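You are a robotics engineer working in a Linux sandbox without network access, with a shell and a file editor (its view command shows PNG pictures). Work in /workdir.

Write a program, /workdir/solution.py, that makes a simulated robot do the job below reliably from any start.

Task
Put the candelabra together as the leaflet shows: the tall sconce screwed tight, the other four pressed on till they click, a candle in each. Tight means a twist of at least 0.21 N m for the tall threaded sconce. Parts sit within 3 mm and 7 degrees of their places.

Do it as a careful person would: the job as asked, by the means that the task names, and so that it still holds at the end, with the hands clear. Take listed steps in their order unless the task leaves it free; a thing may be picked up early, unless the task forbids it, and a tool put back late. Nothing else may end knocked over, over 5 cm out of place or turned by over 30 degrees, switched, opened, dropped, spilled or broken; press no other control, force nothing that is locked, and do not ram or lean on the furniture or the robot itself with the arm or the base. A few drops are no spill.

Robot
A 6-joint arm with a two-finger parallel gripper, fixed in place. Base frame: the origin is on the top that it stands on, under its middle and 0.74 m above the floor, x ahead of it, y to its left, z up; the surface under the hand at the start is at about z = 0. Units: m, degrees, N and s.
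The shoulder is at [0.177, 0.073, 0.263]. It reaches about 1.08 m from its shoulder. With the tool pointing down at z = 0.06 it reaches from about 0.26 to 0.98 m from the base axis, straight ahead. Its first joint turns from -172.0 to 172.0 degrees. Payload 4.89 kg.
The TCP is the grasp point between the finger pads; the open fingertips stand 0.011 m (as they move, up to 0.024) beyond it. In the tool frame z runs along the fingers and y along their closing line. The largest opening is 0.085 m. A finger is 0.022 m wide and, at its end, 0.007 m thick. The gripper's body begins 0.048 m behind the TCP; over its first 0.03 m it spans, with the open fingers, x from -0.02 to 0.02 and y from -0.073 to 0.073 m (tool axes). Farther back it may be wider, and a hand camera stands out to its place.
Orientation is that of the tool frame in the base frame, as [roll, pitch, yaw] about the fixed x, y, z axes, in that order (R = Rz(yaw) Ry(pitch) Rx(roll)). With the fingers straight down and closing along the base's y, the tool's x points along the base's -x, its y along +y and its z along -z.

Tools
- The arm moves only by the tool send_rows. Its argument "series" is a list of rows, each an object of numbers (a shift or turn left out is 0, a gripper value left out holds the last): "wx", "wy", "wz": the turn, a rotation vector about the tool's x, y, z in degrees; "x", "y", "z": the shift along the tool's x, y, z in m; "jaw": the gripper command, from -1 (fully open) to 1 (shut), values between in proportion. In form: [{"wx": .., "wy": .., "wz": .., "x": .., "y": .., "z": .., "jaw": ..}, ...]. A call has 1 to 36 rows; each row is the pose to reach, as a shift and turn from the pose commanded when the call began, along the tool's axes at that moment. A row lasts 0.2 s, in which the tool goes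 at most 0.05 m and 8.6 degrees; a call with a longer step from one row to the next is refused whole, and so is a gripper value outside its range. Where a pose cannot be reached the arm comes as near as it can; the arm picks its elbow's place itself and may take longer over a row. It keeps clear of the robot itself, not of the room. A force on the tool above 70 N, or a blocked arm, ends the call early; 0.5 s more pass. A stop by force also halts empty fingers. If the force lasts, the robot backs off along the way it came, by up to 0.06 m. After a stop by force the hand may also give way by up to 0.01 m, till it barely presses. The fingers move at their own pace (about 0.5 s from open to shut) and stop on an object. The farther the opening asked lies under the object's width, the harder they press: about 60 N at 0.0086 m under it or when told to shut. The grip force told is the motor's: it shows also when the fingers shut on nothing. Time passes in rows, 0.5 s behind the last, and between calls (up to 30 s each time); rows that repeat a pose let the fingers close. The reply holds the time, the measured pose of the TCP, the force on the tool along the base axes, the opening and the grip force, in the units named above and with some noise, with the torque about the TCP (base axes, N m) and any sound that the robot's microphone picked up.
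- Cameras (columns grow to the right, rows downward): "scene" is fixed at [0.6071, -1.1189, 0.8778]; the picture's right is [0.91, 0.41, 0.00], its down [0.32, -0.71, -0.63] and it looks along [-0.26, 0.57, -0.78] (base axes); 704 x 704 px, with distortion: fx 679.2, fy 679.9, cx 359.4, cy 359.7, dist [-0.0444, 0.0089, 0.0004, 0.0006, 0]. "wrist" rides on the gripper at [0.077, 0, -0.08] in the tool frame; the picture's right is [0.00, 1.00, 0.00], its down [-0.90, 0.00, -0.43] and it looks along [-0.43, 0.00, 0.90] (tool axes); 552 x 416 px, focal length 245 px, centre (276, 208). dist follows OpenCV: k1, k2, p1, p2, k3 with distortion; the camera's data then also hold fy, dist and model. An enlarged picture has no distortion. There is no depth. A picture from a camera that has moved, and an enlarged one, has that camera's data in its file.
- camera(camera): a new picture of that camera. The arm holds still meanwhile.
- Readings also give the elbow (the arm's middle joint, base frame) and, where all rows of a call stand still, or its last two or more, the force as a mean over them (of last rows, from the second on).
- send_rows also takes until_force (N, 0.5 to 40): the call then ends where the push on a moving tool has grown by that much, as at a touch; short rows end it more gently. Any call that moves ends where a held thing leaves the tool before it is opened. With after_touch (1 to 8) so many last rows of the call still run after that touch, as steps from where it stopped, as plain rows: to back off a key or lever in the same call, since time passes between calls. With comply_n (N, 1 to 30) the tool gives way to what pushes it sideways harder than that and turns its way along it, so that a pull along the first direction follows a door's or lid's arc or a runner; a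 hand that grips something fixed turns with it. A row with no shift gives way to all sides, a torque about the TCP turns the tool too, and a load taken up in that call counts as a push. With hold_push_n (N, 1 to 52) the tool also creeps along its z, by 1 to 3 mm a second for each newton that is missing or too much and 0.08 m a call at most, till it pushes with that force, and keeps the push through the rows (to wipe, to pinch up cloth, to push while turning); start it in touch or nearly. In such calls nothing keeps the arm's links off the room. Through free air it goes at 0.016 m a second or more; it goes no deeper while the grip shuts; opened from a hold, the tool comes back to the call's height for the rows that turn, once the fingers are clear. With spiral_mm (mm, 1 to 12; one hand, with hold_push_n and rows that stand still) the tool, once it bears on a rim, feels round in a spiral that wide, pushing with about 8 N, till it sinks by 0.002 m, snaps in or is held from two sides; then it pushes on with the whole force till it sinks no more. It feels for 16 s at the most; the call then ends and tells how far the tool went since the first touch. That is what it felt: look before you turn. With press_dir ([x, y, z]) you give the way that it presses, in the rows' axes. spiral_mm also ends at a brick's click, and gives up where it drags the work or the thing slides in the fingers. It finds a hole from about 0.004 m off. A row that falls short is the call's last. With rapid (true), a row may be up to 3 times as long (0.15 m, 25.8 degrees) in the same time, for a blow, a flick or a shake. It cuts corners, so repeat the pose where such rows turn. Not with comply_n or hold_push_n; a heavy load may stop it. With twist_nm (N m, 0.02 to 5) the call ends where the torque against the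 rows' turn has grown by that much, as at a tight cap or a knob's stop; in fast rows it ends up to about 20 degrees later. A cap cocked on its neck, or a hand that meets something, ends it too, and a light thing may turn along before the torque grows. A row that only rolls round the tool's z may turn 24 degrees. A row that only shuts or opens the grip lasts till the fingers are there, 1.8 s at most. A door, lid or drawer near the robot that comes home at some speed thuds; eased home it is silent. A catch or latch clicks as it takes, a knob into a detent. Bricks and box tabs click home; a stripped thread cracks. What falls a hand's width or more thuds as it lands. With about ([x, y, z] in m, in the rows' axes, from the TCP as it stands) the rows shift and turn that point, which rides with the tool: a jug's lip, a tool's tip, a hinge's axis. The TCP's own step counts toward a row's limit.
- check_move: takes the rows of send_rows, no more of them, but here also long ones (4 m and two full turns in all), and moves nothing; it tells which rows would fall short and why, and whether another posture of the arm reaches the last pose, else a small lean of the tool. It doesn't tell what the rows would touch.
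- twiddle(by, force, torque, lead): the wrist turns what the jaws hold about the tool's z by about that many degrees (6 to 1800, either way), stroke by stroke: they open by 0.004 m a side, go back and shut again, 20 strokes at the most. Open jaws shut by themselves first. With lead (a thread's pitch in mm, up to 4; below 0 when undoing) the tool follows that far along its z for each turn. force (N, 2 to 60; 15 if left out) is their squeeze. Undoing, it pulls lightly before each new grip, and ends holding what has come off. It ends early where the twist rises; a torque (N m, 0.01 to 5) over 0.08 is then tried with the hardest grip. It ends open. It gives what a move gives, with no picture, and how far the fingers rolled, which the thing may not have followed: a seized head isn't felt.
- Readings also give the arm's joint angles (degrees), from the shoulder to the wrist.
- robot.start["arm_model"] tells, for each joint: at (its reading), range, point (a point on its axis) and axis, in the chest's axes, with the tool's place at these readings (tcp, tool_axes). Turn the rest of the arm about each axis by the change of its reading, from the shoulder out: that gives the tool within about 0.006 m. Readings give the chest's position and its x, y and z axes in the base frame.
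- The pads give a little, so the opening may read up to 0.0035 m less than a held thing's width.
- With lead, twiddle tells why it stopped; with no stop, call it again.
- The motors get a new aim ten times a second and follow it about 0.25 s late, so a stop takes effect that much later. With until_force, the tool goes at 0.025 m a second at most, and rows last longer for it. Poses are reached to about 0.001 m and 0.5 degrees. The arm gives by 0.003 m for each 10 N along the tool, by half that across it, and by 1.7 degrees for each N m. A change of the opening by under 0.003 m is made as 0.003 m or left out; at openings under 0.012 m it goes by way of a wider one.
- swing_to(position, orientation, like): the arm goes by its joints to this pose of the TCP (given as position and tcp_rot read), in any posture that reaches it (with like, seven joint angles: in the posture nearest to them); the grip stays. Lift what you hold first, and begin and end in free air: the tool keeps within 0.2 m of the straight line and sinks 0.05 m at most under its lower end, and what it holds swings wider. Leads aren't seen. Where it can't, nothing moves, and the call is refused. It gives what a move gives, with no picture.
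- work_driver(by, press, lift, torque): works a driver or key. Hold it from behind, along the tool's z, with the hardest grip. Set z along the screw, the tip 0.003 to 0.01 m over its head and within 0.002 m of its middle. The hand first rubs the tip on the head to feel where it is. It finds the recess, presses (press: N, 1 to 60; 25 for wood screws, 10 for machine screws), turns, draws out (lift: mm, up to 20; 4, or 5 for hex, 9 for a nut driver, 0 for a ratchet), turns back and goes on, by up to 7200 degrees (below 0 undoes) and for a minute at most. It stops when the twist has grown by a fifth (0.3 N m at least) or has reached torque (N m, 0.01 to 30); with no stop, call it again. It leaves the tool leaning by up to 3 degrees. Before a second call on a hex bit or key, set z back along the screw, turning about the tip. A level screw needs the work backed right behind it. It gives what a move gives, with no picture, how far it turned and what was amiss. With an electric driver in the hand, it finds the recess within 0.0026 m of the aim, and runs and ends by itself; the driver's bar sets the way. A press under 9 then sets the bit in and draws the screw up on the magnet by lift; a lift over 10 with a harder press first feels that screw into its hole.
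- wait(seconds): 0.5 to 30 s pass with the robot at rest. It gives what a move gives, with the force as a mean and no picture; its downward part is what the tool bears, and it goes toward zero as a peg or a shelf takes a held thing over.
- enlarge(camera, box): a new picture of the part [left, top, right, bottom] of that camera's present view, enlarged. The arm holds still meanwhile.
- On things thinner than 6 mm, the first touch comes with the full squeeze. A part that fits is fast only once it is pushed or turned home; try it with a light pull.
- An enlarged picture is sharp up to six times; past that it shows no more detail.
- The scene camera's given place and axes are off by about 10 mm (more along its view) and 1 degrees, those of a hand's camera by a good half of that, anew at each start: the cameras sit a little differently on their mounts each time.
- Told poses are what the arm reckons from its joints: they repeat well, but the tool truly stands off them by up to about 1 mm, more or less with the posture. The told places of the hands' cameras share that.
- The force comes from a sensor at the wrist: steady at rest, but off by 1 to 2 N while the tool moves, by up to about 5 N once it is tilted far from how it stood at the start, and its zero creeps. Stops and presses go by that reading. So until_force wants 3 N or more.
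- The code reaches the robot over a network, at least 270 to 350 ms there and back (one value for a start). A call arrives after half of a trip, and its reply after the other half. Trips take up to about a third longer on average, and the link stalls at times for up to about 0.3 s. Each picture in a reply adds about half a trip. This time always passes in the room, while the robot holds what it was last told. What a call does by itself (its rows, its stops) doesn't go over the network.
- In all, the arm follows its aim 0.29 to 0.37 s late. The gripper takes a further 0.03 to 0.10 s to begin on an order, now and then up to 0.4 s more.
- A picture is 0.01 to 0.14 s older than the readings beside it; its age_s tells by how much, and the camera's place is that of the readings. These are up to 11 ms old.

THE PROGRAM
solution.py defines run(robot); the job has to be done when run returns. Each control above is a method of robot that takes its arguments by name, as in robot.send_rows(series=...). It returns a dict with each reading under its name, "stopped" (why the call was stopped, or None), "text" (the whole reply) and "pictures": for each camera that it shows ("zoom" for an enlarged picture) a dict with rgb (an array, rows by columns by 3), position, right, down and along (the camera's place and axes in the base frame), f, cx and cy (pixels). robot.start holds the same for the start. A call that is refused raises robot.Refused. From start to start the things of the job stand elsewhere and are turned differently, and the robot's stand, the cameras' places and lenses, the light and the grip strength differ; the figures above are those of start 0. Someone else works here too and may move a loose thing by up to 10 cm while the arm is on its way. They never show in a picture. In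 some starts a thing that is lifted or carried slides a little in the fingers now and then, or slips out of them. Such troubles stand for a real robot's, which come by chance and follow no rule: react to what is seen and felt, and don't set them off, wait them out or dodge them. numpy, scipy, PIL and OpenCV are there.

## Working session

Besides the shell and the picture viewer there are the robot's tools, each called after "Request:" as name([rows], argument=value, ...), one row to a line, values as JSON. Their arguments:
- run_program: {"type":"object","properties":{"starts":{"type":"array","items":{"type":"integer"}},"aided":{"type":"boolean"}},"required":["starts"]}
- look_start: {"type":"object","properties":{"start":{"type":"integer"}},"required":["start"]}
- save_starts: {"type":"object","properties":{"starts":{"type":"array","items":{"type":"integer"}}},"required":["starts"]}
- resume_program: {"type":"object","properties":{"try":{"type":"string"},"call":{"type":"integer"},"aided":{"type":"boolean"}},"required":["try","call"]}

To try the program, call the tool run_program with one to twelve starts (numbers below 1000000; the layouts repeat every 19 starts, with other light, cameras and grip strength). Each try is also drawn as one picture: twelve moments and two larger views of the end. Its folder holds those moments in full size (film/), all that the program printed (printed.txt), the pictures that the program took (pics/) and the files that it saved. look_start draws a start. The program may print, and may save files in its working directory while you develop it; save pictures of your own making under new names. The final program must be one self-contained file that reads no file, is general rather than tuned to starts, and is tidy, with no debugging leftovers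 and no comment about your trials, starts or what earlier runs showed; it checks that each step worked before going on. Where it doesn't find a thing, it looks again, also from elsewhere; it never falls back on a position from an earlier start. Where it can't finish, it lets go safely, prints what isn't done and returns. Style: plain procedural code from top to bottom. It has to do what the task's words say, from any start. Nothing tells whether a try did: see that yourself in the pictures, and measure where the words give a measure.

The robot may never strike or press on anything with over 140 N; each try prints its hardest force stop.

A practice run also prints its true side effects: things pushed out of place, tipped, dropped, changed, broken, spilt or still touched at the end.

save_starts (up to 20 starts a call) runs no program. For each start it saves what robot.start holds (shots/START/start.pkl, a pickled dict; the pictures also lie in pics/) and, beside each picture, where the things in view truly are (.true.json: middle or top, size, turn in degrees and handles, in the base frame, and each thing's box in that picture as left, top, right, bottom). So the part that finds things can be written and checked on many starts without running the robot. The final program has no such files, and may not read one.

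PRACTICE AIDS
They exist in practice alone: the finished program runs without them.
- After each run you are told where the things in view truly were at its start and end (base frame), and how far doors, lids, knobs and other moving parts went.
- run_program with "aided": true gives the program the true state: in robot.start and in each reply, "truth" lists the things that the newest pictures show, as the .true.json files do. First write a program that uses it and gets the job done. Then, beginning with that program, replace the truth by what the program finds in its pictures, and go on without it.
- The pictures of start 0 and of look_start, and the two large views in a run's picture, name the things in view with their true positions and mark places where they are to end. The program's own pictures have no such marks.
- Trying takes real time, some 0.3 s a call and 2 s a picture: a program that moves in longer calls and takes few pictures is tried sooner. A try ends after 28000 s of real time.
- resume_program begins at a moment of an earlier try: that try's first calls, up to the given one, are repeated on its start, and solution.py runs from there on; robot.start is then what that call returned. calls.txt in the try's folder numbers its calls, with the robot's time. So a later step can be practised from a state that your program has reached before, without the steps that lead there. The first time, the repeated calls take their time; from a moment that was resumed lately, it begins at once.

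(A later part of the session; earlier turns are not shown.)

```bash
cd /workdir && grep '^#' runs/023_start4/trace.txt | cut -c1-220 | head -150
```

```text
# 0 [17] 52s survey board at [ 294.7 -501.2   18.3] tilt 0.0 yaw 90.0 m0.80 s0.35 [('stand', [5.0, -59.0, 199.0], 0), ('board', [295.0, -501.0, 18.0], 0), ('leaflet', [38.0, -497.0, 138.0], 28), ('candle', [380.0, -286.0
# 1 [21] 63s locate foot at [ 305.9 -462.6   68.2] tilt 0.3 yaw -5.2 m0.64 s0.92 20 err [-0.1 -0.6 -0.8] ttilt 0 tyaw -99.0
# 2 [21] 63s rested foot at [ 305.9 -463.    69. ] tilt 0.0 yaw -6.3 m0.00 s0.00 -0.8 err [-0.1 -1.  -0. ] ttilt 0 tyaw -99.0
# 3 [40] 113s foot foot at [ 305.9 -462.9   69.6] tilt 0.2 yaw -8.9 m0.67 s0.60 [-0.1 -2.4 14.1] err [-0.1 -0.9  0.6] ttilt 0 tyaw -99.0
# 4 [40] 113s place foot at [ 305.9 -462.9   69.6] tilt 0.2 yaw -8.9 m0.00 s0.00 True
## checkpoint 1 after call 40, 113 s, cpu 31
# 5 [44] 124s locate long arm at [ 214.7 -721.1   20.5] tilt 0.4 yaw 90.0 m0.80 s1.00 2 err [-0.3 -1.1  2.5] ttilt 0 tyaw 90.0
# 6 [44] 124s rested long arm at [ 213.7 -722.    17.5] tilt 0.0 yaw 89.9 m0.00 s0.00 3.0 err [-1.3 -2.  -0.5] ttilt 0 tyaw 90.0
# 7 [47] 132s second long arm at [ 214.4 -721.8   17.5] tilt 0.2 yaw -90.2 m0.63 s0.79 [0.8 0.2 0. ] err [-0.6 -1.8 -0.5] ttilt 0 tyaw 90.0
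# 8 [53] 149s second foot at [ 305.8 -463.    69.6] tilt 0.2 yaw -8.9 m0.89 s0.35 [-0.1 -0.1  0.1] err [-0.2 -1.   0.6] ttilt 0 tyaw -99.0
# 9 [54] 149s grasp long arm at [ 305.8 -463.1  197.7] tilt 0.3 yaw -8.7 m0.72 s0.64 [np.float64(0.72), np.float64(0.72), array([ 0. , -0.2, -0.3])] err [ 1.8 -0.1 -1.3] ttilt 0 tyaw 171.0
# 10 [57] 158s lower long arm at [ 306.4 -463.4  121.8] tilt 0.2 yaw -8.7 m0.00 s0.00 [True, np.float64(0.8), np.float64(47.7)]
# 11 [59] 165s lower long arm at [ 307.1 -463.1   73.3] tilt 1.5 yaw -8.8 m0.00 s0.00 [True, np.float64(1.1), np.float64(-0.8)]
# 12 [62] 171s second long arm at [ 307.4 -463.4   74. ] tilt 0.8 yaw -9.0 m0.69 s0.72 [ 0.3 -0.2 -0.2] err [ 1.4 -1.4 -0. ] ttilt 0 tyaw 171.0
# 13 [62] 171s seated long arm at [ 307.4 -463.4   74. ] tilt 0.8 yaw -9.0 m0.00 s0.00 [ 1.5 -0.2  0.6]
## checkpoint 2 after call 62, 171 s, cpu 35
# 14 [68] 184s locate bead at [ 502.5 -715.8   16.7] tilt 0.4 yaw -0.8 m0.66 s1.00 20 err [ 0.5 -0.8  0.7] ttilt 0 tyaw 154.0
# 15 [68] 184s rested bead at [ 502.5 -716.    16. ] tilt 0.0 yaw -0.9 m0.00 s0.00 0.7 err [ 0.5 -1.   0. ] ttilt 0 tyaw 154.0
# 16 [71] 191s second bead at [ 502.2 -716.2   16. ] tilt 0.1 yaw -120.6 m0.68 s1.00 [-0.3 -0.3 -0. ] err [ 0.2 -1.2 -0. ] ttilt 0 tyaw 154.0
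# 17 [77] 208s second foot at [ 306.  -462.8   69.8] tilt 0.3 yaw -9.0 m0.68 s0.80 [0.2 0.2 0.1] err [-0.  -0.8  0.8] ttilt 0 tyaw -99.0
# 18 [78] 208s grasp bead at [ 306.2 -462.4  206.2] tilt 0.0 yaw -129.1 m0.68 s0.99 [np.float64(0.68), np.float64(0.68), array([ 0.2, -0. ,  0.9])] err [-0.8 -0.4  0.2] ttilt 0 tyaw 145.0
# 19 [82] 219s lower bead at [ 306.4 -463.3  102.3] tilt 0.4 yaw -129.0 m0.00 s0.00 [True, np.float64(0.8), np.float64(10.5)]
# 20 [84] 228s lower bead at [ 304.9 -463.2   91.6] tilt 0.5 yaw -128.9 m0.00 s0.00 [True, np.float64(1.1), np.float64(-0.2)]
# 21 [87] 233s second bead at [ 304.8 -463.4   91. ] tilt 0.7 yaw -128.9 m0.79 s0.82 [-0.1 -0.2 -0.7] err [-0.2 -1.4  0. ] ttilt 0 tyaw 146.0
# 22 [87] 233s seated bead at [ 304.8 -463.4   91. ] tilt 0.7 yaw -128.9 m0.00 s0.00 [ 1.4 -0.7  0.3]
## checkpoint 3 after call 87, 233 s, cpu 39
# 23 [91] 243s locate short arm at [ 219.7 -266.1   18.9] tilt 1.1 yaw -90.0 m0.79 s1.00 2 err [-0.3 -1.1  0.9] ttilt 0 tyaw 90.0
# 24 [91] 243s rested short arm at [ 219.7 -266.2   17.5] tilt 0.0 yaw -90.0 m0.00 s0.00 1.4 err [-0.3 -1.2 -0.5] ttilt 0 tyaw 90.0
# 25 [94] 252s second short arm at [ 219.3 -266.3   17.5] tilt 0.2 yaw -90.2 m0.58 s0.88 [-0.4 -0.1  0. ] err [-0.7 -1.3 -0.5] ttilt 0 tyaw 90.0
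# 26 [100] 267s second foot at [ 306.1 -462.6   69.8] tilt 0.3 yaw -9.0 m0.88 s0.27 [0.1 0.2 0. ] err [ 0.1 -0.6  0.8] ttilt 0 tyaw -99.0
# 27 [101] 267s grasp short arm at [ 305.4 -461.9  198.8] tilt 0.8 yaw -98.8 m0.57 s0.96 [np.float64(0.57), np.float64(0.69), array([-0.2,  0.4,  0.2])] err [ 0.4 -0.9 -0.2] ttilt 0 tyaw 81.0
# 28 [104] 276s lower short arm at [ 306.2 -463.   115.8] tilt 0.5 yaw -98.7 m0.00 s0.00 [True, np.float64(0.6), np.float64(-0.5)]
# 29 [107] 282s second short arm at [ 305.9 -463.   115.4] tilt 0.9 yaw -98.8 m0.63 s0.88 [-0.3 -0.  -0.9] err [-0.1 -1.  -0.6] ttilt 0 tyaw 81.0
# 30 [107] 282s seated short arm at [ 305.9 -463.   115.4] tilt 0.9 yaw -98.8 m0.00 s0.00 [ 0.8 -0.9  0.6]
## checkpoint 4 after call 107, 282 s, cpu 42
# 31 [111] 291s locate tall sconce at [ 473.9 -379.5   15.1] tilt 90.2 yaw 1.4 m0.78 s1.00 2 err [-0.1 -0.5  0.1] ttilt 90 tyaw 8.0
# 32 [111] 291s rested tall sconce at [ 474.  -379.5   14.6] tilt 90.2 yaw 1.3 m0.00 s0.00 0.6 err [ 0.  -0.5 -0.4] ttilt 90 tyaw 8.0
# 33 [114] 300s second tall sconce at [ 474.  -380.1   14.7] tilt 89.9 yaw 7.0 m0.67 s1.00 [-0.  -0.5  0.1] err [ 0.  -1.1 -0.3] ttilt 90 tyaw 8.0
# 34 [129] 342s locate tall sconce at [ 520.4 -260.2   21.7] tilt 0.1 yaw -1.4 m0.74 s1.00 20 err [ 0.4 -0.2  0.7] ttilt 0 tyaw -125.0
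# 35 [129] 342s rested tall sconce at [ 520.5 -260.2   21. ] tilt 0.0 yaw -1.4 m0.00 s0.00 0.7 err [ 0.5 -0.2  0. ] ttilt 0 tyaw -125.0
# 36 [132] 348s second tall sconce at [ 520.4 -260.4   21. ] tilt 0.1 yaw -72.4 m0.71 s1.00 [-0.1 -0.2  0. ] err [ 0.4 -0.4  0. ] ttilt 0 tyaw -125.0
# 37 [137] 364s second foot at [ 306.1 -463.    69.7] tilt 0.2 yaw -9.0 m0.84 s0.50 [-0.1 -0.4 -0.1] err [ 0.1 -1.   0.7] ttilt 0 tyaw -99.0
# 38 [138] 364s grasp tall sconce at [ 307.  -463.3  210.8] tilt 0.2 yaw 81.2 m0.70 s0.99 [np.float64(0.7), np.float64(0.73), array([ 0. , -0.8,  0.7])] err [-0.  -0.3  0.8] ttilt 0 tyaw 29.0
# 39 [142] 374s lower tall sconce at [ 306.3 -462.5  143.8] tilt 0.1 yaw 81.1 m0.00 s0.00 [True, np.float64(0.3), np.float64(5.1)]
# 40 [156] 511s second tall sconce at [ 306.2 -462.4  139.6] tilt 0.6 yaw -120.6 m0.83 s1.00 [0.4 0.5 0.9] err [ 0.2 -0.4  1.6] ttilt 0 tyaw 13.0
# 41 [156] 511s seated tall sconce at [ 306.2 -462.4  139.6] tilt 0.6 yaw -120.6 m0.00 s0.00 [0.3 0.9 0.4]
# 42 [166] 535s foot foot at [ 306.3 -462.9   69.9] tilt 0.4 yaw -9.3 m0.80 s0.49 [-0.1 -2.4 14.1] err [ 0.3 -0.9  0.9] ttilt 0 tyaw -99.0
## checkpoint 5 after call 166, 535 s, cpu 50
# 43 [171] 547s locate drip sconce at [ 363.  -595.8   26. ] tilt 0.2 yaw -1.0 m0.85 s1.00 2 err [-0.  -0.8 -0. ] ttilt 0 tyaw -59.0
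# 44 [171] 547s rested drip sconce at [ 362.9 -595.8   25.5] tilt 0.0 yaw -1.2 m0.00 s0.00 0.5 err [-0.1 -0.8 -0.5] ttilt 0 tyaw -59.0
# 45 [174] 552s second drip sconce at [ 363.2 -596.2   25.5] tilt 0.1 yaw -79.6 m0.80 s1.00 [ 0.3 -0.3  0. ] err [ 0.2 -1.2 -0.5] ttilt 0 tyaw -59.0
# 46 [180] 567s second short arm at [ 306.4 -462.2  115.4] tilt 1.0 yaw -99.1 m0.80 s0.28 [ 0.1  1.1 -0.1] err [ 0.4 -0.2  0.4] ttilt 0 tyaw 81.0
# 47 [181] 567s grasp drip sconce at [ 294.4 -537.9  202.1] tilt 1.2 yaw -84.1 m0.81 s0.88 [np.float64(0.81), np.float64(0.82), array([-0. ,  0.2,  0.8])] err [ 0.4 -0.9  1.1] ttilt 1 tyaw -64.0
# 48 [184] 576s lower drip sconce at [ 294.5 -537.3  135.5] tilt 1.2 yaw -84.1 m0.00 s0.00 [True, np.float64(0.4), np.float64(1.0)]
# 49 [192] 598s second drip sconce at [ 294.3 -537.9  134.4] tilt 0.5 yaw -83.8 m0.80 s1.00 [-0.1  0.4 -0.2] err [ 0.3 -0.9  0.4] ttilt 0 tyaw -68.0
# 50 [192] 598s seated drip sconce at [ 294.3 -537.9  134.4] tilt 0.5 yaw -83.8 m0.00 s0.00 [ 0.8 -0.2  0.5]
## checkpoint 6 after call 192, 598 s, cpu 53
# 51 [196] 607s locate drip sconce at [ 380.1 -746.    26.8] tilt 0.2 yaw 0.1 m0.82 s1.00 2 err [ 0.1 -1.   0.8] ttilt 0 tyaw 90.0
# 52 [196] 607s rested drip sconce at [ 380.3 -746.    25.5] tilt 0.0 yaw -0.0 m0.00 s0.00 1.3 err [ 0.3 -1.  -0.5] ttilt 0 tyaw 90.0
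# 53 [199] 612s second drip sconce at [ 380.8 -745.7   25.5] tilt 0.1 yaw 35.1 m0.79 s1.00 [0.5 0.3 0. ] err [ 0.8 -0.7 -0.5] ttilt 0 tyaw 90.0
# 54 [206] 629s second short arm at [ 306.6 -462.3  115.4] tilt 0.9 yaw -99.2 m0.72 s0.33 [ 0.3 -0.1  0. ] err [ 0.6 -0.3  0.4] ttilt 0 tyaw 81.0
# 55 [207] 629s grasp drip sconce at [ 318.4 -387.1  199.8] tilt 1.2 yaw 35.9 m0.75 s0.87 [np.float64(0.75), np.float64(0.75), array([-0.2, -0.1,  1.3])] err [ 0.4 -0.1  0.8] ttilt 1 tyaw 90.0
# 56 [210] 637s lower drip sconce at [ 318.7 -387.2  135.7] tilt 1.2 yaw 35.9 m0.00 s0.00 [True, np.float64(0.3), np.float64(3.5)]
# 57 [215] 650s second drip sconce at [ 318.7 -387.4  133.2] tilt 0.2 yaw 35.6 m0.78 s1.00 [ 0.4 -0.1  0.9] err [ 0.7 -0.4  0.2] ttilt 0 tyaw 90.0
# 58 [215] 650s seated drip sconce at [ 318.7 -387.4  133.2] tilt 0.2 yaw 35.6 m0.00 s0.00 [0.2 0.9 0.8]
## checkpoint 7 after call 215, 650 s, cpu 55
# 59 [219] 660s locate drip sconce at [ 301.2 -817.1   26.7] tilt 0.2 yaw -1.5 m0.83 s1.00 2 err [ 0.2 -1.1  0.7] ttilt 0 tyaw 98.0
# 60 [219] 660s rested drip sconce at [ 301.4 -817.1   25.5] tilt 0.0 yaw -1.8 m0.00 s0.00 1.2 err [ 0.4 -1.1 -0.5] ttilt 0 tyaw 98.0
# 61 [222] 665s second drip sconce at [ 301.2 -817.5   25.6] tilt 0.1 yaw -82.3 m0.73 s1.00 [-0.2 -0.3  0.1] err [ 0.2 -1.5 -0.4] ttilt 0 tyaw 98.0
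# 62 [230] 683s second long arm at [ 306.2 -463.5   74.1] tilt 1.0 yaw -9.2 m0.74 s0.28 [-1.7 -0.3 -0.1] err [ 0.2 -1.5  1.1] ttilt 0 tyaw 171.0
# 63 [231] 683s grasp drip sconce at [ 416.2 -480.7  158.5] tilt 0.7 yaw -69.3 m0.81 s0.88 [np.float64(0.81), np.float64(0.81), array([-0.2,  0.3,  1.3])] err [ 0.2 -0.7  0.5] ttilt 1 tyaw 112.0
# 64 [234] 691s lower drip sconce at [ 415.  -480.8   95.8] tilt 1.2 yaw -69.3 m0.00 s0.00 [True, np.float64(0.2), np.float64(5.4)]
# 65 [236] 710s lower drip sconce at [ 414.  -478.    94.1] tilt 1.1 yaw -69.1 m0.00 s0.00 [True, np.float64(2.9), np.float64(3.7)]
# 66 [244] 733s second drip sconce at [ 414.7 -479.    91.7] tilt 0.5 yaw -68.9 m0.82 s1.00 [ 0.1 -0.1  1.3] err [ 0.7 -1.  -0.3] ttilt 0 tyaw 114.0
# 67 [244] 733s seated drip sconce at [ 414.7 -479.    91.7] tilt 0.5 yaw -68.9 m0.00 s0.00 [1.9 1.3 0.9]
## checkpoint 8 after call 244, 733 s, cpu 57
# 68 [248] 741s locate drip sconce at [ 401.3 -826.9   26.9] tilt 0.2 yaw -3.2 m0.85 s1.00 2 err [ 0.3 -0.9  0.9] ttilt 0 tyaw -140.0
# 69 [248] 741s rested drip sconce at [ 401.1 -827.3   25.5] tilt 0.0 yaw -3.4 m0.00 s0.00 1.4 err [ 0.1 -1.3 -0.5] ttilt 0 tyaw -140.0
# 70 [252] 747s second drip sconce at [ 400.7 -827.    25.6] tilt 0.1 yaw -158.3 m0.76 s1.00 [-0.4  0.3  0.1] err [-0.3 -1.  -0.4] ttilt 0 tyaw -140.0
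# 71 [258] 764s second long arm at [ 306.3 -461.5   74. ] tilt 1.0 yaw -9.3 m0.85 s0.21 [ 0.1  2.  -0.1] err [ 0.3 -1.5  1. ] ttilt 0 tyaw 171.0
# 72 [259] 764s grasp drip sconce at [ 198.  -445.2  161.2] tilt 1.1 yaw -174.1 m0.77 s0.87 [np.float64(0.77), np.float64(0.77), array([0.4, 0. , 1. ])] err [ 0.  -0.2  1.2] ttilt 1 tyaw -156.0
# 73 [263] 773s lower drip sconce at [ 197.  -443.5   93.4] tilt 1.2 yaw -174.1 m0.00 s0.00 [True, np.float64(1.1), np.float64(-0.2)]
# 74 [270] 793s second drip sconce at [ 196.7 -444.2   91.9] tilt 0.4 yaw -173.8 m0.80 s1.00 [ 0.  -0.3 -1.8] err [-0.3 -1.2 -0.1] ttilt 0 tyaw -157.0
# 75 [270] 793s seated drip sconce at [ 196.7 -444.2   91.9] tilt 0.4 yaw -173.8 m0.00 s0.00 [ 1.3 -1.8  0.7]
## checkpoint 9 after call 270, 793 s, cpu 59
# 76 [277] 808s locate candle at [ 380.  -286.    69.9] tilt 0.4 yaw 89.7 m0.81 s0.74 1 err [ 0.  -1.   1.9] ttilt 0 tyaw 90.0
# 77 [277] 808s rested candle at [ 380.  -286.    69.9] tilt 0.0 yaw 89.7 m0.00 s0.00 -17.1 err [ 0.  -1.   1.9] ttilt 0 tyaw 90.0
# 78 [280] 812s second candle at [ 380.3 -285.6   69.9] tilt 0.1 yaw 34.7 m0.71 s0.73 [0.3 0.4 0. ] err [ 0.3 -0.6  1.9] ttilt 0 tyaw 90.0
# 79 [288] 831s second drip sconce at [ 197.3 -444.2   91.6] tilt 0.3 yaw -173.8 m0.76 s0.94 [ 0.6 -0.  -0.2] err [ 0.3 -1.2 -0.4] ttilt 0 tyaw -157.0
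# 80 [289] 831s grasp candle at [ 196.3 -444.5  220.9] tilt 1.1 yaw 6.3 m0.63 s0.99 [np.float64(0.63), np.float64(0.77), array([-0.4, -0.2,  1.3])] err [ 0.3 -0.5  2.9] ttilt 1 tyaw 62.0
# 81 [292] 839s lower candle at [ 197.4 -444.3  145.6] tilt 0.4 yaw 6.3 m0.00 s0.00 [True, np.float64(0.3), np.float64(6.4)]
# 82 [294] 858s lower candle at [ 198.1 -445.5  145.2] tilt 0.3 yaw 5.9 m0.00 s0.00 [True, np.float64(1.4), np.float64(6.0)]
# 83 [296] 877s lower candle at [ 198.3 -445.   144.8] tilt 1.1 yaw 6.4 m0.00 s0.00 [True, np.float64(1.9), np.float64(5.6)]
# 84 [298] 896s lower candle at [ 196.7 -442.1  144.8] tilt 1.9 yaw 6.9 m0.00 s0.00 [True, np.float64(0.5), np.float64(5.7)]
# 85 [300] 915s lower candle at [ 192.9 -443.8  144.4] tilt 0.6 yaw 7.3 m0.00 s0.00 [True, np.float64(4.0), np.float64(5.2)]
# 86 [305] 939s grasp candle at [ 135.9 -438.   361.8] tilt 0.6 yaw 0.3 m0.74 s0.99 [np.float64(0.74), np.float64(0.73), array([ 0. , -0. ,  0.6])] err [-0.1  0.   2.8] ttilt 1 tyaw 62.0
# 87 [322] 982s foot foot at [ 302.5 -462.    69.9] tilt 0.5 yaw -11.2 m0.80 s0.35 [-0.1 -2.4 14.1] err [ 0.5 -1.   0.9] ttilt 0 tyaw -101.0
# 88 [328] 998s locate candle at [ 315.2 -256.1   69.8] tilt 0.2 yaw 89.1 m0.84 s0.74 1 err [ 0.2 -1.1  1.8] ttilt 0 tyaw 90.0
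# 89 [328] 998s rested candle at [ 315.2 -256.1   69.8] tilt 0.0 yaw 89.1 m0.00 s0.00 -17.2 err [ 0.2 -1.1  1.8] ttilt 0 tyaw 90.0
# 90 [331] 1001s second candle at [ 315.4 -256.3   69.8] tilt 0.1 yaw -60.0 m0.78 s0.73 [ 0.2 -0.3  0. ] err [ 0.4 -1.3  1.8] ttilt 0 tyaw 90.0
# 91 [337] 1016s second drip sconce at [ 193.6 -441.7   91.5] tilt 0.4 yaw -175.7 m0.80 s0.95 [-0.6 -2.2  0. ] err [-0.4 -1.7 -0.5] ttilt 0 tyaw -161.0
# 92 [338] 1016s grasp candle at [ 193.9 -439.4  220.8] tilt 0.1 yaw -85.7 m0.73 s0.99 [np.float64(0.73), np.float64(0.8), array([-0.2,  0.1,  0.5])] err [-0.1 -1.4  2.8] ttilt 0 tyaw 64.0
# 93 [341] 1025s lower candle at [ 193.8 -441.5  144.5] tilt 0.5 yaw -85.7 m0.00 s0.00 [True, np.float64(0.3), np.float64(5.5)]
# 94 [343] 1044s lower candle at [ 194.4 -440.8  144.7] tilt 1.2 yaw -84.6 m0.00 s0.00 [True, np.float64(0.3), np.float64(5.7)]
# 95 [345] 1063s lower candle at [ 193.9 -441.1  144.1] tilt 0.5 yaw -84.5 m0.00 s0.00 [True, np.float64(1.0), np.float64(5.1)]
# 96 [347] 1081s lower candle at [ 189.8 -443.   144.3] tilt 2.6 yaw -84.0 m0.00 s0.00 [True, np.float64(2.4), np.float64(5.4)]
# 97 [349] 1100s lower candle at [ 187.6 -444.   143.6] tilt 2.4 yaw -79.9 m0.00 s0.00 [True, np.float64(6.5), np.float64(4.7)]
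# 98 [354] 1125s grasp candle at [ 169.9 -386.9  361.9] tilt 6.1 yaw -79.5 m0.83 s1.00 [np.float64(0.52), np.float64(0.83), array([0.3, 0.1, 0.6])] err [-0.1 -1.9  1.9] ttilt 4 tyaw 73.0
# 99 [370] 1170s foot foot at [ 295.6 -457.6   69.8] tilt 0.5 yaw -8.0 m0.83 s0.34 [-0.1 -2.4 14.1] err [ 0.6 -0.6  0.8] ttilt 0 tyaw -98.0
# 100 [376] 1186s locate candle at [ 380.2 -226.2   69.8] tilt 0.2 yaw 89.9 m0.83 s0.74 1 err [ 0.2 -1.2  1.8] ttilt 0 tyaw 90.0
# 101 [376] 1186s rested candle at [ 380.2 -226.2   69.8] tilt 0.0 yaw 89.9 m0.00 s0.00 -17.2 err [ 0.2 -1.2  1.8] ttilt 0 tyaw 90.0
# 102 [380] 1192s second candle at [ 380.6 -225.8   69.8] tilt 0.1 yaw 37.0 m0.69 s0.73 [0.4 0.3 0. ] err [ 0.6 -0.8  1.8] ttilt 0 tyaw 90.0
# 103 [388] 1211s second drip sconce at [ 186.2 -443.    91.6] tilt 0.3 yaw -172.5 m0.79 s0.95 [ 0.5  0.6 -0.2] err [ 0.2 -1.  -0.4] ttilt 0 tyaw -160.0
# 104 [389] 1211s grasp candle at [ 185.1 -443.7  221.9] tilt 0.8 yaw 7.5 m0.64 s0.99 [np.float64(0.64), np.float64(0.79), array([-0.4, -0.2,  1.3])] err [ 0.1 -0.7  2.9] ttilt 0 tyaw 60.0
# 105 [393] 1221s lower candle at [ 185.6 -442.9  145.3] tilt 0.5 yaw 7.5 m0.00 s0.00 [True, np.float64(0.9), np.float64(6.3)]
# 106 [395] 1240s lower candle at [ 184.3 -443.3  144.8] tilt 0.5 yaw 7.1 m0.00 s0.00 [True, np.float64(1.6), np.float64(5.8)]
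# 107 [397] 1259s lower candle at [ 185.2 -444.8  144.4] tilt 0.9 yaw 7.9 m0.00 s0.00 [True, np.float64(2.6), np.float64(5.4)]
# 108 [399] 1278s lower candle at [ 179.3 -444.1  144.4] tilt 0.1 yaw 11.4 m0.00 s0.00 [True, np.float64(7.1), np.float64(5.4)]
# 109 [401] 1297s lower candle at [ 182.7 -439.9  144.2] tilt 2.1 yaw 11.2 m0.00 s0.00 [True, np.float64(5.5), np.float64(5.2)]
# 110 [406] 1321s grasp candle at [ 114.3 -444.5  362.2] tilt 0.8 yaw 0.1 m0.63 s0.88 [np.float64(0.63), np.float64(0.55), array([ 0.2, -0. ,  0.7])] err [-1.7 -0.5  2.2] ttilt 4 tyaw 51.0
# 111 [423] 1370s foot foot at [ 289.2 -456.9   69.8] tilt 0.6 yaw -8.8 m0.79 s0.33 [-0.1 -2.4 14.1] err [ 0.2 -0.9  0.8] ttilt 0 tyaw -99.0
# 112 [429] 1387s locate candle at [ 542.2 -495.6   57.2] tilt 0.3 yaw -0.3 m0.79 s1.00 2 err [ 0.2 -0.6  2.2] ttilt 0 tyaw 95.0
# 113 [429] 1387s rested candle at [ 542.2 -495.6   57.2] tilt 0.0 yaw -0.3 m0.00 s0.00 5.2 err [ 0.2 -0.6  2.2] ttilt 0 tyaw 95.0
# 114 [432] 1391s second candle at [ 542.4 -496.    57.2] tilt 0.3 yaw 39.5 m0.68 s1.00 [ 0.1 -0.4  0. ] err [ 0.4 -1.   2.2] ttilt 0 tyaw 95.0
# 115 [441] 1412s second drip sconce at [ 180.  -440.7   91.6] tilt 0.3 yaw -173.3 m0.80 s0.97 [-0.2 -0.2 -0.2] err [-0.  -0.7 -0.4] ttilt 0 tyaw -163.0
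# 116 [442] 1412s grasp candle at [ 180.4 -440.8  221.3] tilt 0.6 yaw 6.9 m0.65 s0.89 [np.float64(0.65), np.float64(0.79), array([-0.2, -0.4,  1.5])] err [-0.6 -0.8  3.3] ttilt 0 tyaw 63.0
# 117 [445] 1420s lower candle at [ 179.9 -440.9  162.8] tilt 0.1 yaw 6.9 m0.00 s0.00 [True, np.float64(0.4), np.float64(23.7)]
# 118 [447] 1440s lower candle at [ 180.4 -440.6  145.3] tilt 0.3 yaw 6.5 m0.00 s0.00 [True, np.float64(0.7), np.float64(6.2)]
# 119 [449] 1459s lower candle at [ 181.1 -439.2  145.2] tilt 0.7 yaw 6.5 m0.00 s0.00 [True, np.float64(1.6), np.float64(6.1)]
# 120 [451] 1478s lower candle at [ 179.9 -442.2  144.7] tilt 0.6 yaw 7.3 m0.00 s0.00 [True, np.float64(1.7), np.float64(5.6)]
# 121 [453] 1496s lower candle at [ 178.1 -441.7  144.3] tilt 0.6 yaw 7.6 m0.00 s0.00 [True, np.float64(1.6), np.float64(5.2)]
# 122 [458] 1521s grasp candle at [ 115.  -445.2  362.2] tilt 0.5 yaw 0.4 m0.64 s0.91 [np.float64(0.64), np.float64(0.72), array([-0.3,  0.2, -0.1])] err [-1.  -0.2  2.2] ttilt 0 tyaw 63.0
# 123 [474] 1568s foot foot at [ 286.5 -459.7   69.8] tilt 0.2 yaw -8.4 m0.80 s0.34 [-0.1 -2.4 14.1] err [ 0.5 -0.7  0.8] ttilt 0 tyaw -99.0
# 124 [480] 1585s locate candle at [ 540.9 -379.2   57.2] tilt 0.3 yaw 3.0 m0.74 s1.00 20 err [-0.1 -1.2  2.2] ttilt 0 tyaw 107.0
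# 125 [480] 1585s rested candle at [ 540.9 -379.2   57.2] tilt 0.0 yaw 3.0 m0.00 s0.00 5.2 err [-0.1 -1.2  2.2] ttilt 0 tyaw 107.0
# 126 [484] 1591s second candle at [ 541.1 -379.2   57.2] tilt 0.3 yaw 39.2 m0.69 s1.00 [ 0.1 -0.   0. ] err [ 0.1 -1.2  2.2] ttilt 0 tyaw 107.0
# 127 [494] 1614s second drip sconce at [ 177.4 -443.9   91. ] tilt 0.2 yaw -172.9 m0.82 s0.95 [ 0.5  0.4 -0. ] err [ 0.4 -0.9 -1. ] ttilt 0 tyaw -163.0
# 128 [495] 1614s grasp candle at [ 176.2 -444.2  220.5] tilt 0.5 yaw -7.7 m0.66 s0.88 [np.float64(0.66), np.float64(0.79), array([-0.4, -0.2,  1. ])] err [-0.8 -0.2  3.5] ttilt 1 tyaw 60.0
# 129 [498] 1622s lower candle at [ 177.2 -443.5  145.2] tilt 0.1 yaw -7.7 m0.00 s0.00 [True, np.float64(0.5), np.float64(6.7)]
# 130 [500] 1642s lower candle at [ 179.  -443.6  145.2] tilt 0.4 yaw -8.2 m0.00 s0.00 [True, np.float64(1.3), np.float64(6.7)]
# 131 [502] 1660s lower candle at [ 176.6 -443.8  144.8] tilt 1.6 yaw -6.5 m0.00 s0.00 [True, np.float64(1.2), np.float64(6.3)]
# 132 [504] 1679s lower candle at [ 174.7 -444.   144.5] tilt 2.6 yaw -6.0 m0.00 s0.00 [True, np.float64(1.7), np.float64(6.0)]
# 133 [506] 1698s lower candle at [ 171.9 -442.8  144.2] tilt 1.6 yaw -3.7 m0.00 s0.00 [True, np.float64(4.4), np.float64(5.7)]
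# 134 [511] 1722s grasp candle at [ 110.4 -438.2  361. ] tilt 2.0 yaw -0.0 m0.70 s0.98 [np.float64(0.43), np.float64(0.7), array([-2.6,  0.1, -0. ])] err [-1.6 -0.2  2. ] ttilt 3 tyaw 65.0
# 135 [528] 1771s foot foot at [ 281.3 -458.5   69.8] tilt 0.2 yaw -9.8 m0.81 s0.35 [-0.1 -2.4 14.1] err [ 0.3 -1.5  0.8] ttilt 0 tyaw -100.0
# 136 [535] 1788s locate candle at [ 315.4 -196.5   69.5] tilt 0.2 yaw 92.0 m0.84 s0.73 1 err [ 0.4 -0.5  1.5] ttilt 0 tyaw 90.0
# 137 [535] 1788s rested candle at [ 315.4 -196.5   69.5] tilt 0.0 yaw 92.0 m0.00 s0.00 -17.5 err [ 0.4 -0.5  1.5] ttilt 0 tyaw 90.0
# 138 [538] 1792s second candle at [ 315.5 -196.1   69.5] tilt 0.1 yaw 61.5 m0.78 s0.73 [0.1 0.4 0. ] err [ 0.5 -0.1  1.5] ttilt 0 tyaw 90.0
# 139 [544] 1808s second drip sconce at [ 172.6 -439.3   91.1] tilt 0.2 yaw -174.4 m0.79 s0.95 [-0.1  0.8 -0. ] err [ 0.6 -0.3 -0.9] ttilt 0 tyaw -165.0
# 140 [545] 1808s grasp candle at [ 172.  -440.1  218.2] tilt 0.1 yaw 35.7 m0.69 s0.99 [np.float64(0.69), np.float64(0.74), array([-0.2,  0.2, -0.6])] err [-0.  -0.1  0.2] ttilt 0 tyaw 64.0
```

View /workdir/runs/023_start4/film.png

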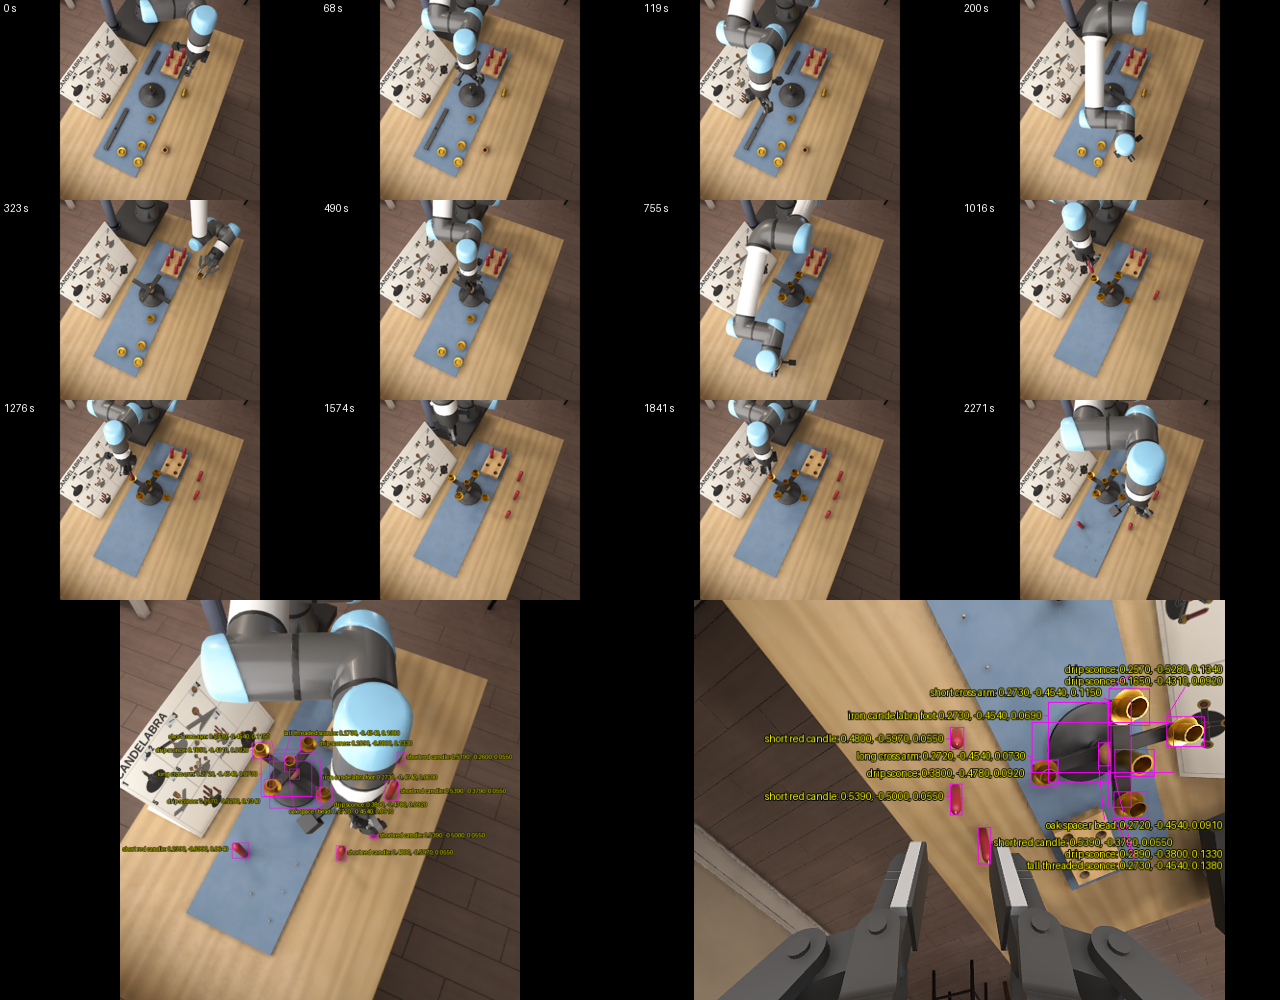

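```bash
cd /workdir && cat tmp/g3.py tmp/b1.py; python3 tmp/nv.py 023 3 620 112 124 76:0 80; grep -n '' runs/023_start4/trace.txt | grep -v '#' | awk -F: '{ $1=""; print }' | sed -n '85,135p' | cut -c1-230
```

```text
from nv import *
import copy
N=notes('022_start8')
def mk(kind,prof): k=copy.copy(kind); k.mesh=make_mesh(lathe(prof)); return k
P={'tall':(TALL_SCONCE,dict(R=14.15,r=11.5,b=11.6,h1=4,h2=8,H=42,fl=21),lambda p:[(0,12),(5,12),(5,0),(p['b'],0),(p['b'],p['h1']),(p['R'],p['h2']),(p['R'],p['H']),(p['r'],p['H']),(p['r'],p['fl']),(0,p['fl'])]),
 'bead':(BEAD,dict(r=9.9,a=13,b=17.9,c=19.1,H=32),lambda p:[(p['r'],0),(p['a'],0),(p['b'],p['H']/4),(p['c'],p['H']/2),(p['b'],p['H']*.75),(p['a'],p['H']),(p['r'],p['H']),(p['r'],0)]),
 'drip':(DRIP_SCONCE,dict(R=13.6,r=11.85,P=22.8,ph=13,j=11,H=33,fl=12),lambda p:[(0,0),(11,0),(11,6.7),(p['P'],p['ph']-1),(p['P'],p['ph']),(p['R'],p['j']),(p['R'],p['H']),(p['r'],p['H']),(p['r'],p['fl']),(0,p['fl'])])}
kind,p,prof=P[sys.argv[1]]
cases=[]
for k,n in enumerate(N[:53] if kind is not DRIP_SCONCE else N[:61]):
    if n['tag'] in ('second','locate') and n['kind']==kind.name:
        job=njob(n); t=min([t for t in n['truth'] if KIND.get(t['name']) is kind],key=lambda t:norm(np.array(t['centre'])-middle_of(job.found)))
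        T=job.found.T
        if t['tilt']<10:
            base=min([0,9,9+66,9+108],key=lambda z:abs(z*MM+kind.mesh.middle[2]-t['centre'][2]))
            T=shift(*t['centre'][:2],(base+0.6)*MM)
        else: T=pose(np.r_[t['centre'][:2],0.0241]-middle_of(job.found))@T
        cases.append((job,T,[o for o in job.things if o is not job.thing and o.kind in PARTS and norm(middle_of(o)-t['centre'])<0.1]))
def score(p):
    k=mk(kind,prof(p)); return np.mean([fit(job,Record(kind=k,T=T),job.views,(1,0.01,0.05,1),(1,0.5,0.25,0.15),o).match for job,T,o in cases])
best=score(p); print(len(cases),best)
for step in (0.4,0.4,0.2,0.1):
    for key in p:
        for s in (step,-step):
            moved=False
            while True:
                q=dict(p); q[key]=round(q[key]+s*(3 if key in('h1','h2','fl','j') else 1),2); v=score(q)
                if v>best+0.0005: best,p,moved=v,q,True
                else: break
            if moved: break
    print(round(best,3),p,flush=True)
from nv import *
N=notes(sys.argv[1])
for k,n in enumerate(N):
    if n['tag'] in ('second','grasp','locate') and n['kind']!='foot':
        job=njob(n); kind=job.found.kind
        ts=[t for t in n['truth'] if KIND.get(t['name']) is kind]
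        if not ts: continue
        t=min(ts,key=lambda t:norm(np.array(t['centre'])-middle_of(job.found)))
        out=[]
        for v in job.views:
            f=fit(job,job.found,[v],(5,5,3,3),(1,0.5,0.3),[o for o in job.things if o is not job.thing])
            eye=(v.told@job.mount)[:3,3]; ray=t['centre']-eye; d=norm(ray); e=middle_of(f)-t['centre']
            out.append('d%.0f along %5.1f (%4.1f%%) across %.1f m%.2f'%(d/MM,e@ray/d/MM,100*(e@ray)/d/d,norm(np.cross(e,ray/d))/MM,f.match))
        if f.match>0.4: print(k,n['tag'][:3],kind.name[:5],' | '.join(out))
  124  332.0 send n17 {'until_force'  10}  -> p[ 542.5 -179.1   76.5] r[ 180.   -60.2 -105.2] f[-3.   0.  -4.8] t[-0.51, -0.09, 0.29] w36.7 g0  
  125  333.6 send n3   -> p[ 541.9 -178.9  117.1] r[ 179.9  -60.1 -105.2] f[-2.8  0.8 -4.8] t[-0.58, -0.07, 0.3] w36.7 g0  
  126  336.9 send n12   -> p[ 532.2 -250.6  121.3] r[-179.9   -0.1 -139.6] f[-0.2  0.8 -0.8] t[-0.12, -0.03, -0.03] w36.7 g0  
  128  342.5 send n20   -> p[ 523.3 -275.7  121. ] r[179.8   0.1 100.1] f[-0.5  0.5 -0.7] t[-0.06, -0.07, -0.01] w36.7 g0  
  130  345.8 send n1  jaw0.13 -> p[ 523.4 -275.6  121. ] r[179.8   0.1 100.2] f[-0.4  0.5 -0.7] t[-0.05, -0.07, 0.0] w36.7 g0  
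  131  347.6 send n4   -> p[ 520.5 -259.9  114.9] r[179.8   0.1 107.7] f[ 0.  -0.2  0. ] t[0.02, -0.01, 0.0] w36.7 g0  
  133  352.5 send n17 {'until_force'  6}  -> p[ 520.9 -260.1   39.8] r[179.8   0.1 107.7] f[0.1 0.3 0. ] t[-0.04, 0.02, 0.01] w36.7 g0  
  134  353.8 send n1  jaw1.00 -> p[ 520.8 -260.    39.7] r[179.9   0.1 107.7] f[-0.   0.5  0.1] t[-0.04, 0.07, 0.0] w28.8 g56  
  135  358.3 send n17 {'until_force'  9}  -> p[ 520.2 -259.5  114.1] r[179.8   0.1 107.7] f[ 0.1 -0.1 -2.7] t[0.01, 0.0, -0.02] w28.8 g55  
  136  364.1 send n24   -> p[ 306.9 -462.6  228.7] r[-180.    -0.3  -98.8] f[ 0.1  0.4 -2.3] t[-0.05, 0.01, 0.0] w28.8 g56  
  139  367.1 send n3   -> p[ 306.2 -462.9  228. ] r[-180.    -0.3  -98.9] f[-0.2  0.2 -2.1] t[-0.03, -0.04, -0.01] w28.8 g56  
  140  370.4 send n12 {'until_force'  4}  -> p[ 306.6 -462.3  175.3] r[-180.    -0.3  -98.9] f[-0.3  0.2 -2.1] t[-0.03, -0.04, 0.01] w28.8 g56  
  141  372.0 send n3   -> p[ 306.5 -462.3  176.5] r[-180.    -0.3  -98.9] f[ 0.1  0.4 -2.2] t[-0.07, 0.02, 0.01] w28.8 g56  
  142  374.0 send n6 {'until_force'  4}  -> p[ 306.2 -461.8  161.7] r[-180.    -0.2  -98.9] f[ 0.1 -0.9 -2.2] t[0.1, 0.01, 0.02] w28.8 g56  stopped in row 5  the force on the tool changed by as much as was aske
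  143  376.5 send n8 {'press_dir'  [-0.0, -0.0, 1.0], 'hold_push_n'  4, 'comply_n'  2}  -> p[ 306.2 -461.8  161.7] r[-180.    -0.3  -98.9] f[-0.4  1.6  2.5] t[0.09, 0.06, -0.01] w28.8 g56  
  144  378.4 send n1  jaw0.13 -> p[ 306.2 -461.8  161.6] r[-180.    -0.3  -98.9] f[ 0.2 -0.1 -0.3] t[0.02, 0.02, 0.02] w36.7 g0  
  145  379.9 send n3   -> p[ 306.7 -462.8  160.4] r[-180.    -0.3  -98.9] f[ 0.1  0.3 -0.6] t[-0.05, 0.02, 0.01] w36.7 g0  
  146  381.5 send n3   -> p[ 306.5 -462.7  162.7] r[-180.    -0.3  -98.9] f[ 0.   0.1 -1.1] t[-0.01, 0.0, -0.01] w36.7 g0  
  147  401.6 twid n1 {'by'  360, 'force'  30, 'torque'  0.42, 'lead'  1.25}  -> p[ 306.1 -462.8  161.4] r[180.    0.3  81.1] f[-0.   0.2 -0.7] t[0.0, 0.0, -0.01] w43.7 g0  
  148  431.2 twid n1 {'by'  360, 'force'  30, 'torque'  0.42, 'lead'  1.25}  -> p[ 306.  -462.7  159.9] r[179.7   0.5  80.8] f[-0.1  0.4 -0.3] t[-0.03, -0.06, 0.0] w42.7 g0  
  149  460.2 twid n1 {'by'  360, 'force'  30, 'torque'  0.42, 'lead'  1.25}  -> p[ 306.3 -462.1  158.5] r[-179.6    1.3   80.8] f[ 0.2  1.1 -0.8] t[-0.16, 0.0, -0.01] w42.7 g0  
  150  489.6 twid n1 {'by'  360, 'force'  30, 'torque'  0.42, 'lead'  1.25}  -> p[ 306.1 -462.8  157.2] r[-179.7    2.1   80.8] f[-0.3  0.5 -0.8] t[-0.07, -0.04, 0.01] w43.7 g0  
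  151  502.3 twid n1 {'by'  360, 'force'  30, 'torque'  0.42, 'lead'  1.25}  -> p[ 306.1 -462.3  157.2] r[179.8   1.9  59.4] f[ 0.1  0.5 -0.8] t[-0.04, 0.02, -0.01] w42.5 g0  the twist at the wrist rose to the torque asked for
  152  503.7 send n1  jaw1.00 -> p[ 306.1 -462.3  157.3] r[179.8   1.9  59.4] f[ 0.   0.5 -0.3] t[-0.04, 0.28, 0.04] w28.1 g56  
  153  505.2 send n29 {'twist_nm'  0.4}  -> p[ 306.1 -462.2  157.3] r[179.8   1.9  59. ] f[0.2 1.1 0.4] t[-0.03, 0.21, 0.04] w28.1 g55  stopped in row 3  the torque grew by the amount asked; the commanded p
  154  506.8 send n1  jaw0.15 -> p[ 306.1 -462.2  157.3] r[179.8   1.9  59. ] f[ 0.1  0.5 -0.6] t[-0.03, 0.01, -0.01] w36.5 g0  
  155  511.2 send n17 {'until_force'  10}  -> p[ 307.  -460.2  231.9] r[179.8   1.9  59. ] f[-0.2  1.1 -1.2] t[-0.15, -0.04, 0.0] w36.5 g0  
  157  513.3 send n3   -> p[ 301.7 -470.4  210.5] r[179.8   0.1  60. ] f[ 0.   1.1 -0.5] t[-0.15, 0.0, 0.01] w36.5 g0  
  159  517.9 send n15   -> p[ 306.1 -463.6  210.5] r[-179.8    0.   150.2] f[ 0.2  0.6 -0.5] t[-0.08, 0.02, 0.0] w36.5 g0  
  160  522.0 send n15   -> p[ 310.1 -456.   210.4] r[-180.    -0.1 -119.9] f[ 0.3  0.5 -0.9] t[-0.06, 0.03, -0.01] w36.5 g0  
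  162  526.3 send n14   -> p[ 313.9 -465.9  210.8] r[-180.     0.1  160.1] f[ 0.4  1.1 -0.6] t[-0.15, 0.07, 0.0] w36.5 g0  
  164  530.8 send n15   -> p[ 306.4 -463.5  210.4] r[179.8   0.1  69.9] f[-0.4  0.9 -0.5] t[-0.1, -0.07, 0.01] w36.5 g0  
  165  534.8 send n15   -> p[ 298.7 -460.8  210.5] r[-180.     0.   -19.8] f[-0.3  0.2 -0.7] t[-0.01, -0.03, 0.0] w36.5 g0  
  167  539.8 send n6   -> p[ 351.5 -591.4  203.2] r[-179.9    0.1  -19.7] f[-0.2  0.5 -0.6] t[-0.07, -0.03, 0.0] w36.5 g0  
  168  541.5 send n4   -> p[ 350.7 -591.6  123.5] r[180.    0.  -19.7] f[ 0.   1.  -0.4] t[-0.14, -0.01, 0.0] w36.5 g0  
  170  547.2 send n20   -> p[ 366.2 -610.1  123.7] r[-180.     0.   100.2] f[-0.3  1.2 -0.5] t[-0.18, -0.05, 0.0] w36.5 g0  
  172  550.9 send n1  jaw0.16 -> p[ 366.2 -610.1  123.8] r[180.    0.  100.1] f[-0.4  1.2 -0.5] t[-0.17, -0.05, 0.0] w36.5 g0  
  173  552.5 send n3   -> p[ 363.  -596.   123.1] r[179.9   0.  100.6] f[ 0.2 -0.3 -0.7] t[0.05, 0.02, 0.0] w36.5 g0  
  175  554.7 send n3   -> p[ 363.  -596.1  123.1] r[179.9   0.  100.6] f[-0.1 -0.2 -1. ] t[0.04, -0.02, 0.0] w36.5 g0  
  176  559.1 send n17 {'until_force'  6}  -> p[ 363.5 -596.    48.8] r[179.9   0.  100.6] f[-0.6  0.6 -0.2] t[-0.08, -0.09, 0.03] w36.5 g0  
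  177  560.5 send n1  jaw1.00 -> p[ 363.5 -596.    49. ] r[180.    0.  100.6] f[-0.3  0.5  0.1] t[-0.06, -0.08, 0.02] w27.1 g56  
  178  565.0 send n17 {'until_force'  9}  -> p[ 363.3 -595.9  124. ] r[179.9   0.  100.6] f[-0.7  0.8 -1.7] t[-0.11, -0.09, -0.02] w27.1 g55  
  179  567.3 send n6   -> p[ 294.7 -537.7  224.8] r[-179.3    0.8   95.9] f[-0.1  0.3 -1.7] t[-0.02, -0.02, -0.01] w27.1 g56  
  182  570.1 send n3   -> p[ 294.2 -536.8  224.5] r[-179.3    0.8   95.9] f[ 0.1  0.2 -1.3] t[-0.01, 0.0, 0.0] w27.1 g56  
  183  573.5 send n12 {'until_force'  4}  -> p[ 294.6 -536.8  172.3] r[-179.3    0.8   95.9] f[-0.2  1.  -1. ] t[-0.14, -0.05, 0.01] w27.1 g56  
  184  575.5 send n5 {'until_force'  4}  -> p[ 294.7 -537.1  158.2] r[-179.4    0.8   95.9] f[0.1 0.1 0.8] t[-0.14, -0.01, 0.01] w27.1 g56  stopped in row 5  the force on the tool changed by as much as was aske
  185  578.8 send n12 {'press_dir'  [0.01, 0.01, 1.0], 'hold_push_n'  16, 'comply_n'  3}  -> p[ 294.5 -538.   158.1] r[-179.5    1.    95.9] f[-0.2  2.3 14.5] t[-0.08, -0.04, 0.01] w27.1 g56  
  186  582.2 send n12 {'press_dir'  [0.01, 0.01, 1.0], 'hold_push_n'  24, 'comply_n'  3}  -> p[ 294.3 -538.   157.7] r[-179.6    1.3   95.9] f[-0.4  2.9 22.5] t[-0.11, -0.14, 0.01] w26.9 g56  
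  187  585.5 send n12 {'press_dir'  [0.02, 0.01, 1.0], 'hold_push_n'  30, 'comply_n'  3}  -> p[ 294.8 -538.1  156.4] r[-179.5    1.3   95.9] f[-0.4  3.1 28.4] t[-0.03, -0.09, 0.01] w26.9 g55  
  188  588.9 send n12 {'press_dir'  [0.02, 0.01, 1.0], 'hold_push_n'  36, 'comply_n'  3}  -> p[ 294.6 -538.   153.8] r[-179.7    1.5   96. ] f[-1.7  2.6 33.8] t[0.11, -0.21, 0.06] w26.9 g56 snap 
  189  592.4 send n12 {'press_dir'  [0.02, 0.01, 1.0], 'hold_push_n'  1, 'comply_n'  2}  -> p[ 294.5 -537.8  153.9] r[-179.7    1.6   96. ] f[-0.1 -1.9  3.7] t[-0.01, -0.19, 0.04] w26.9 g55  
```

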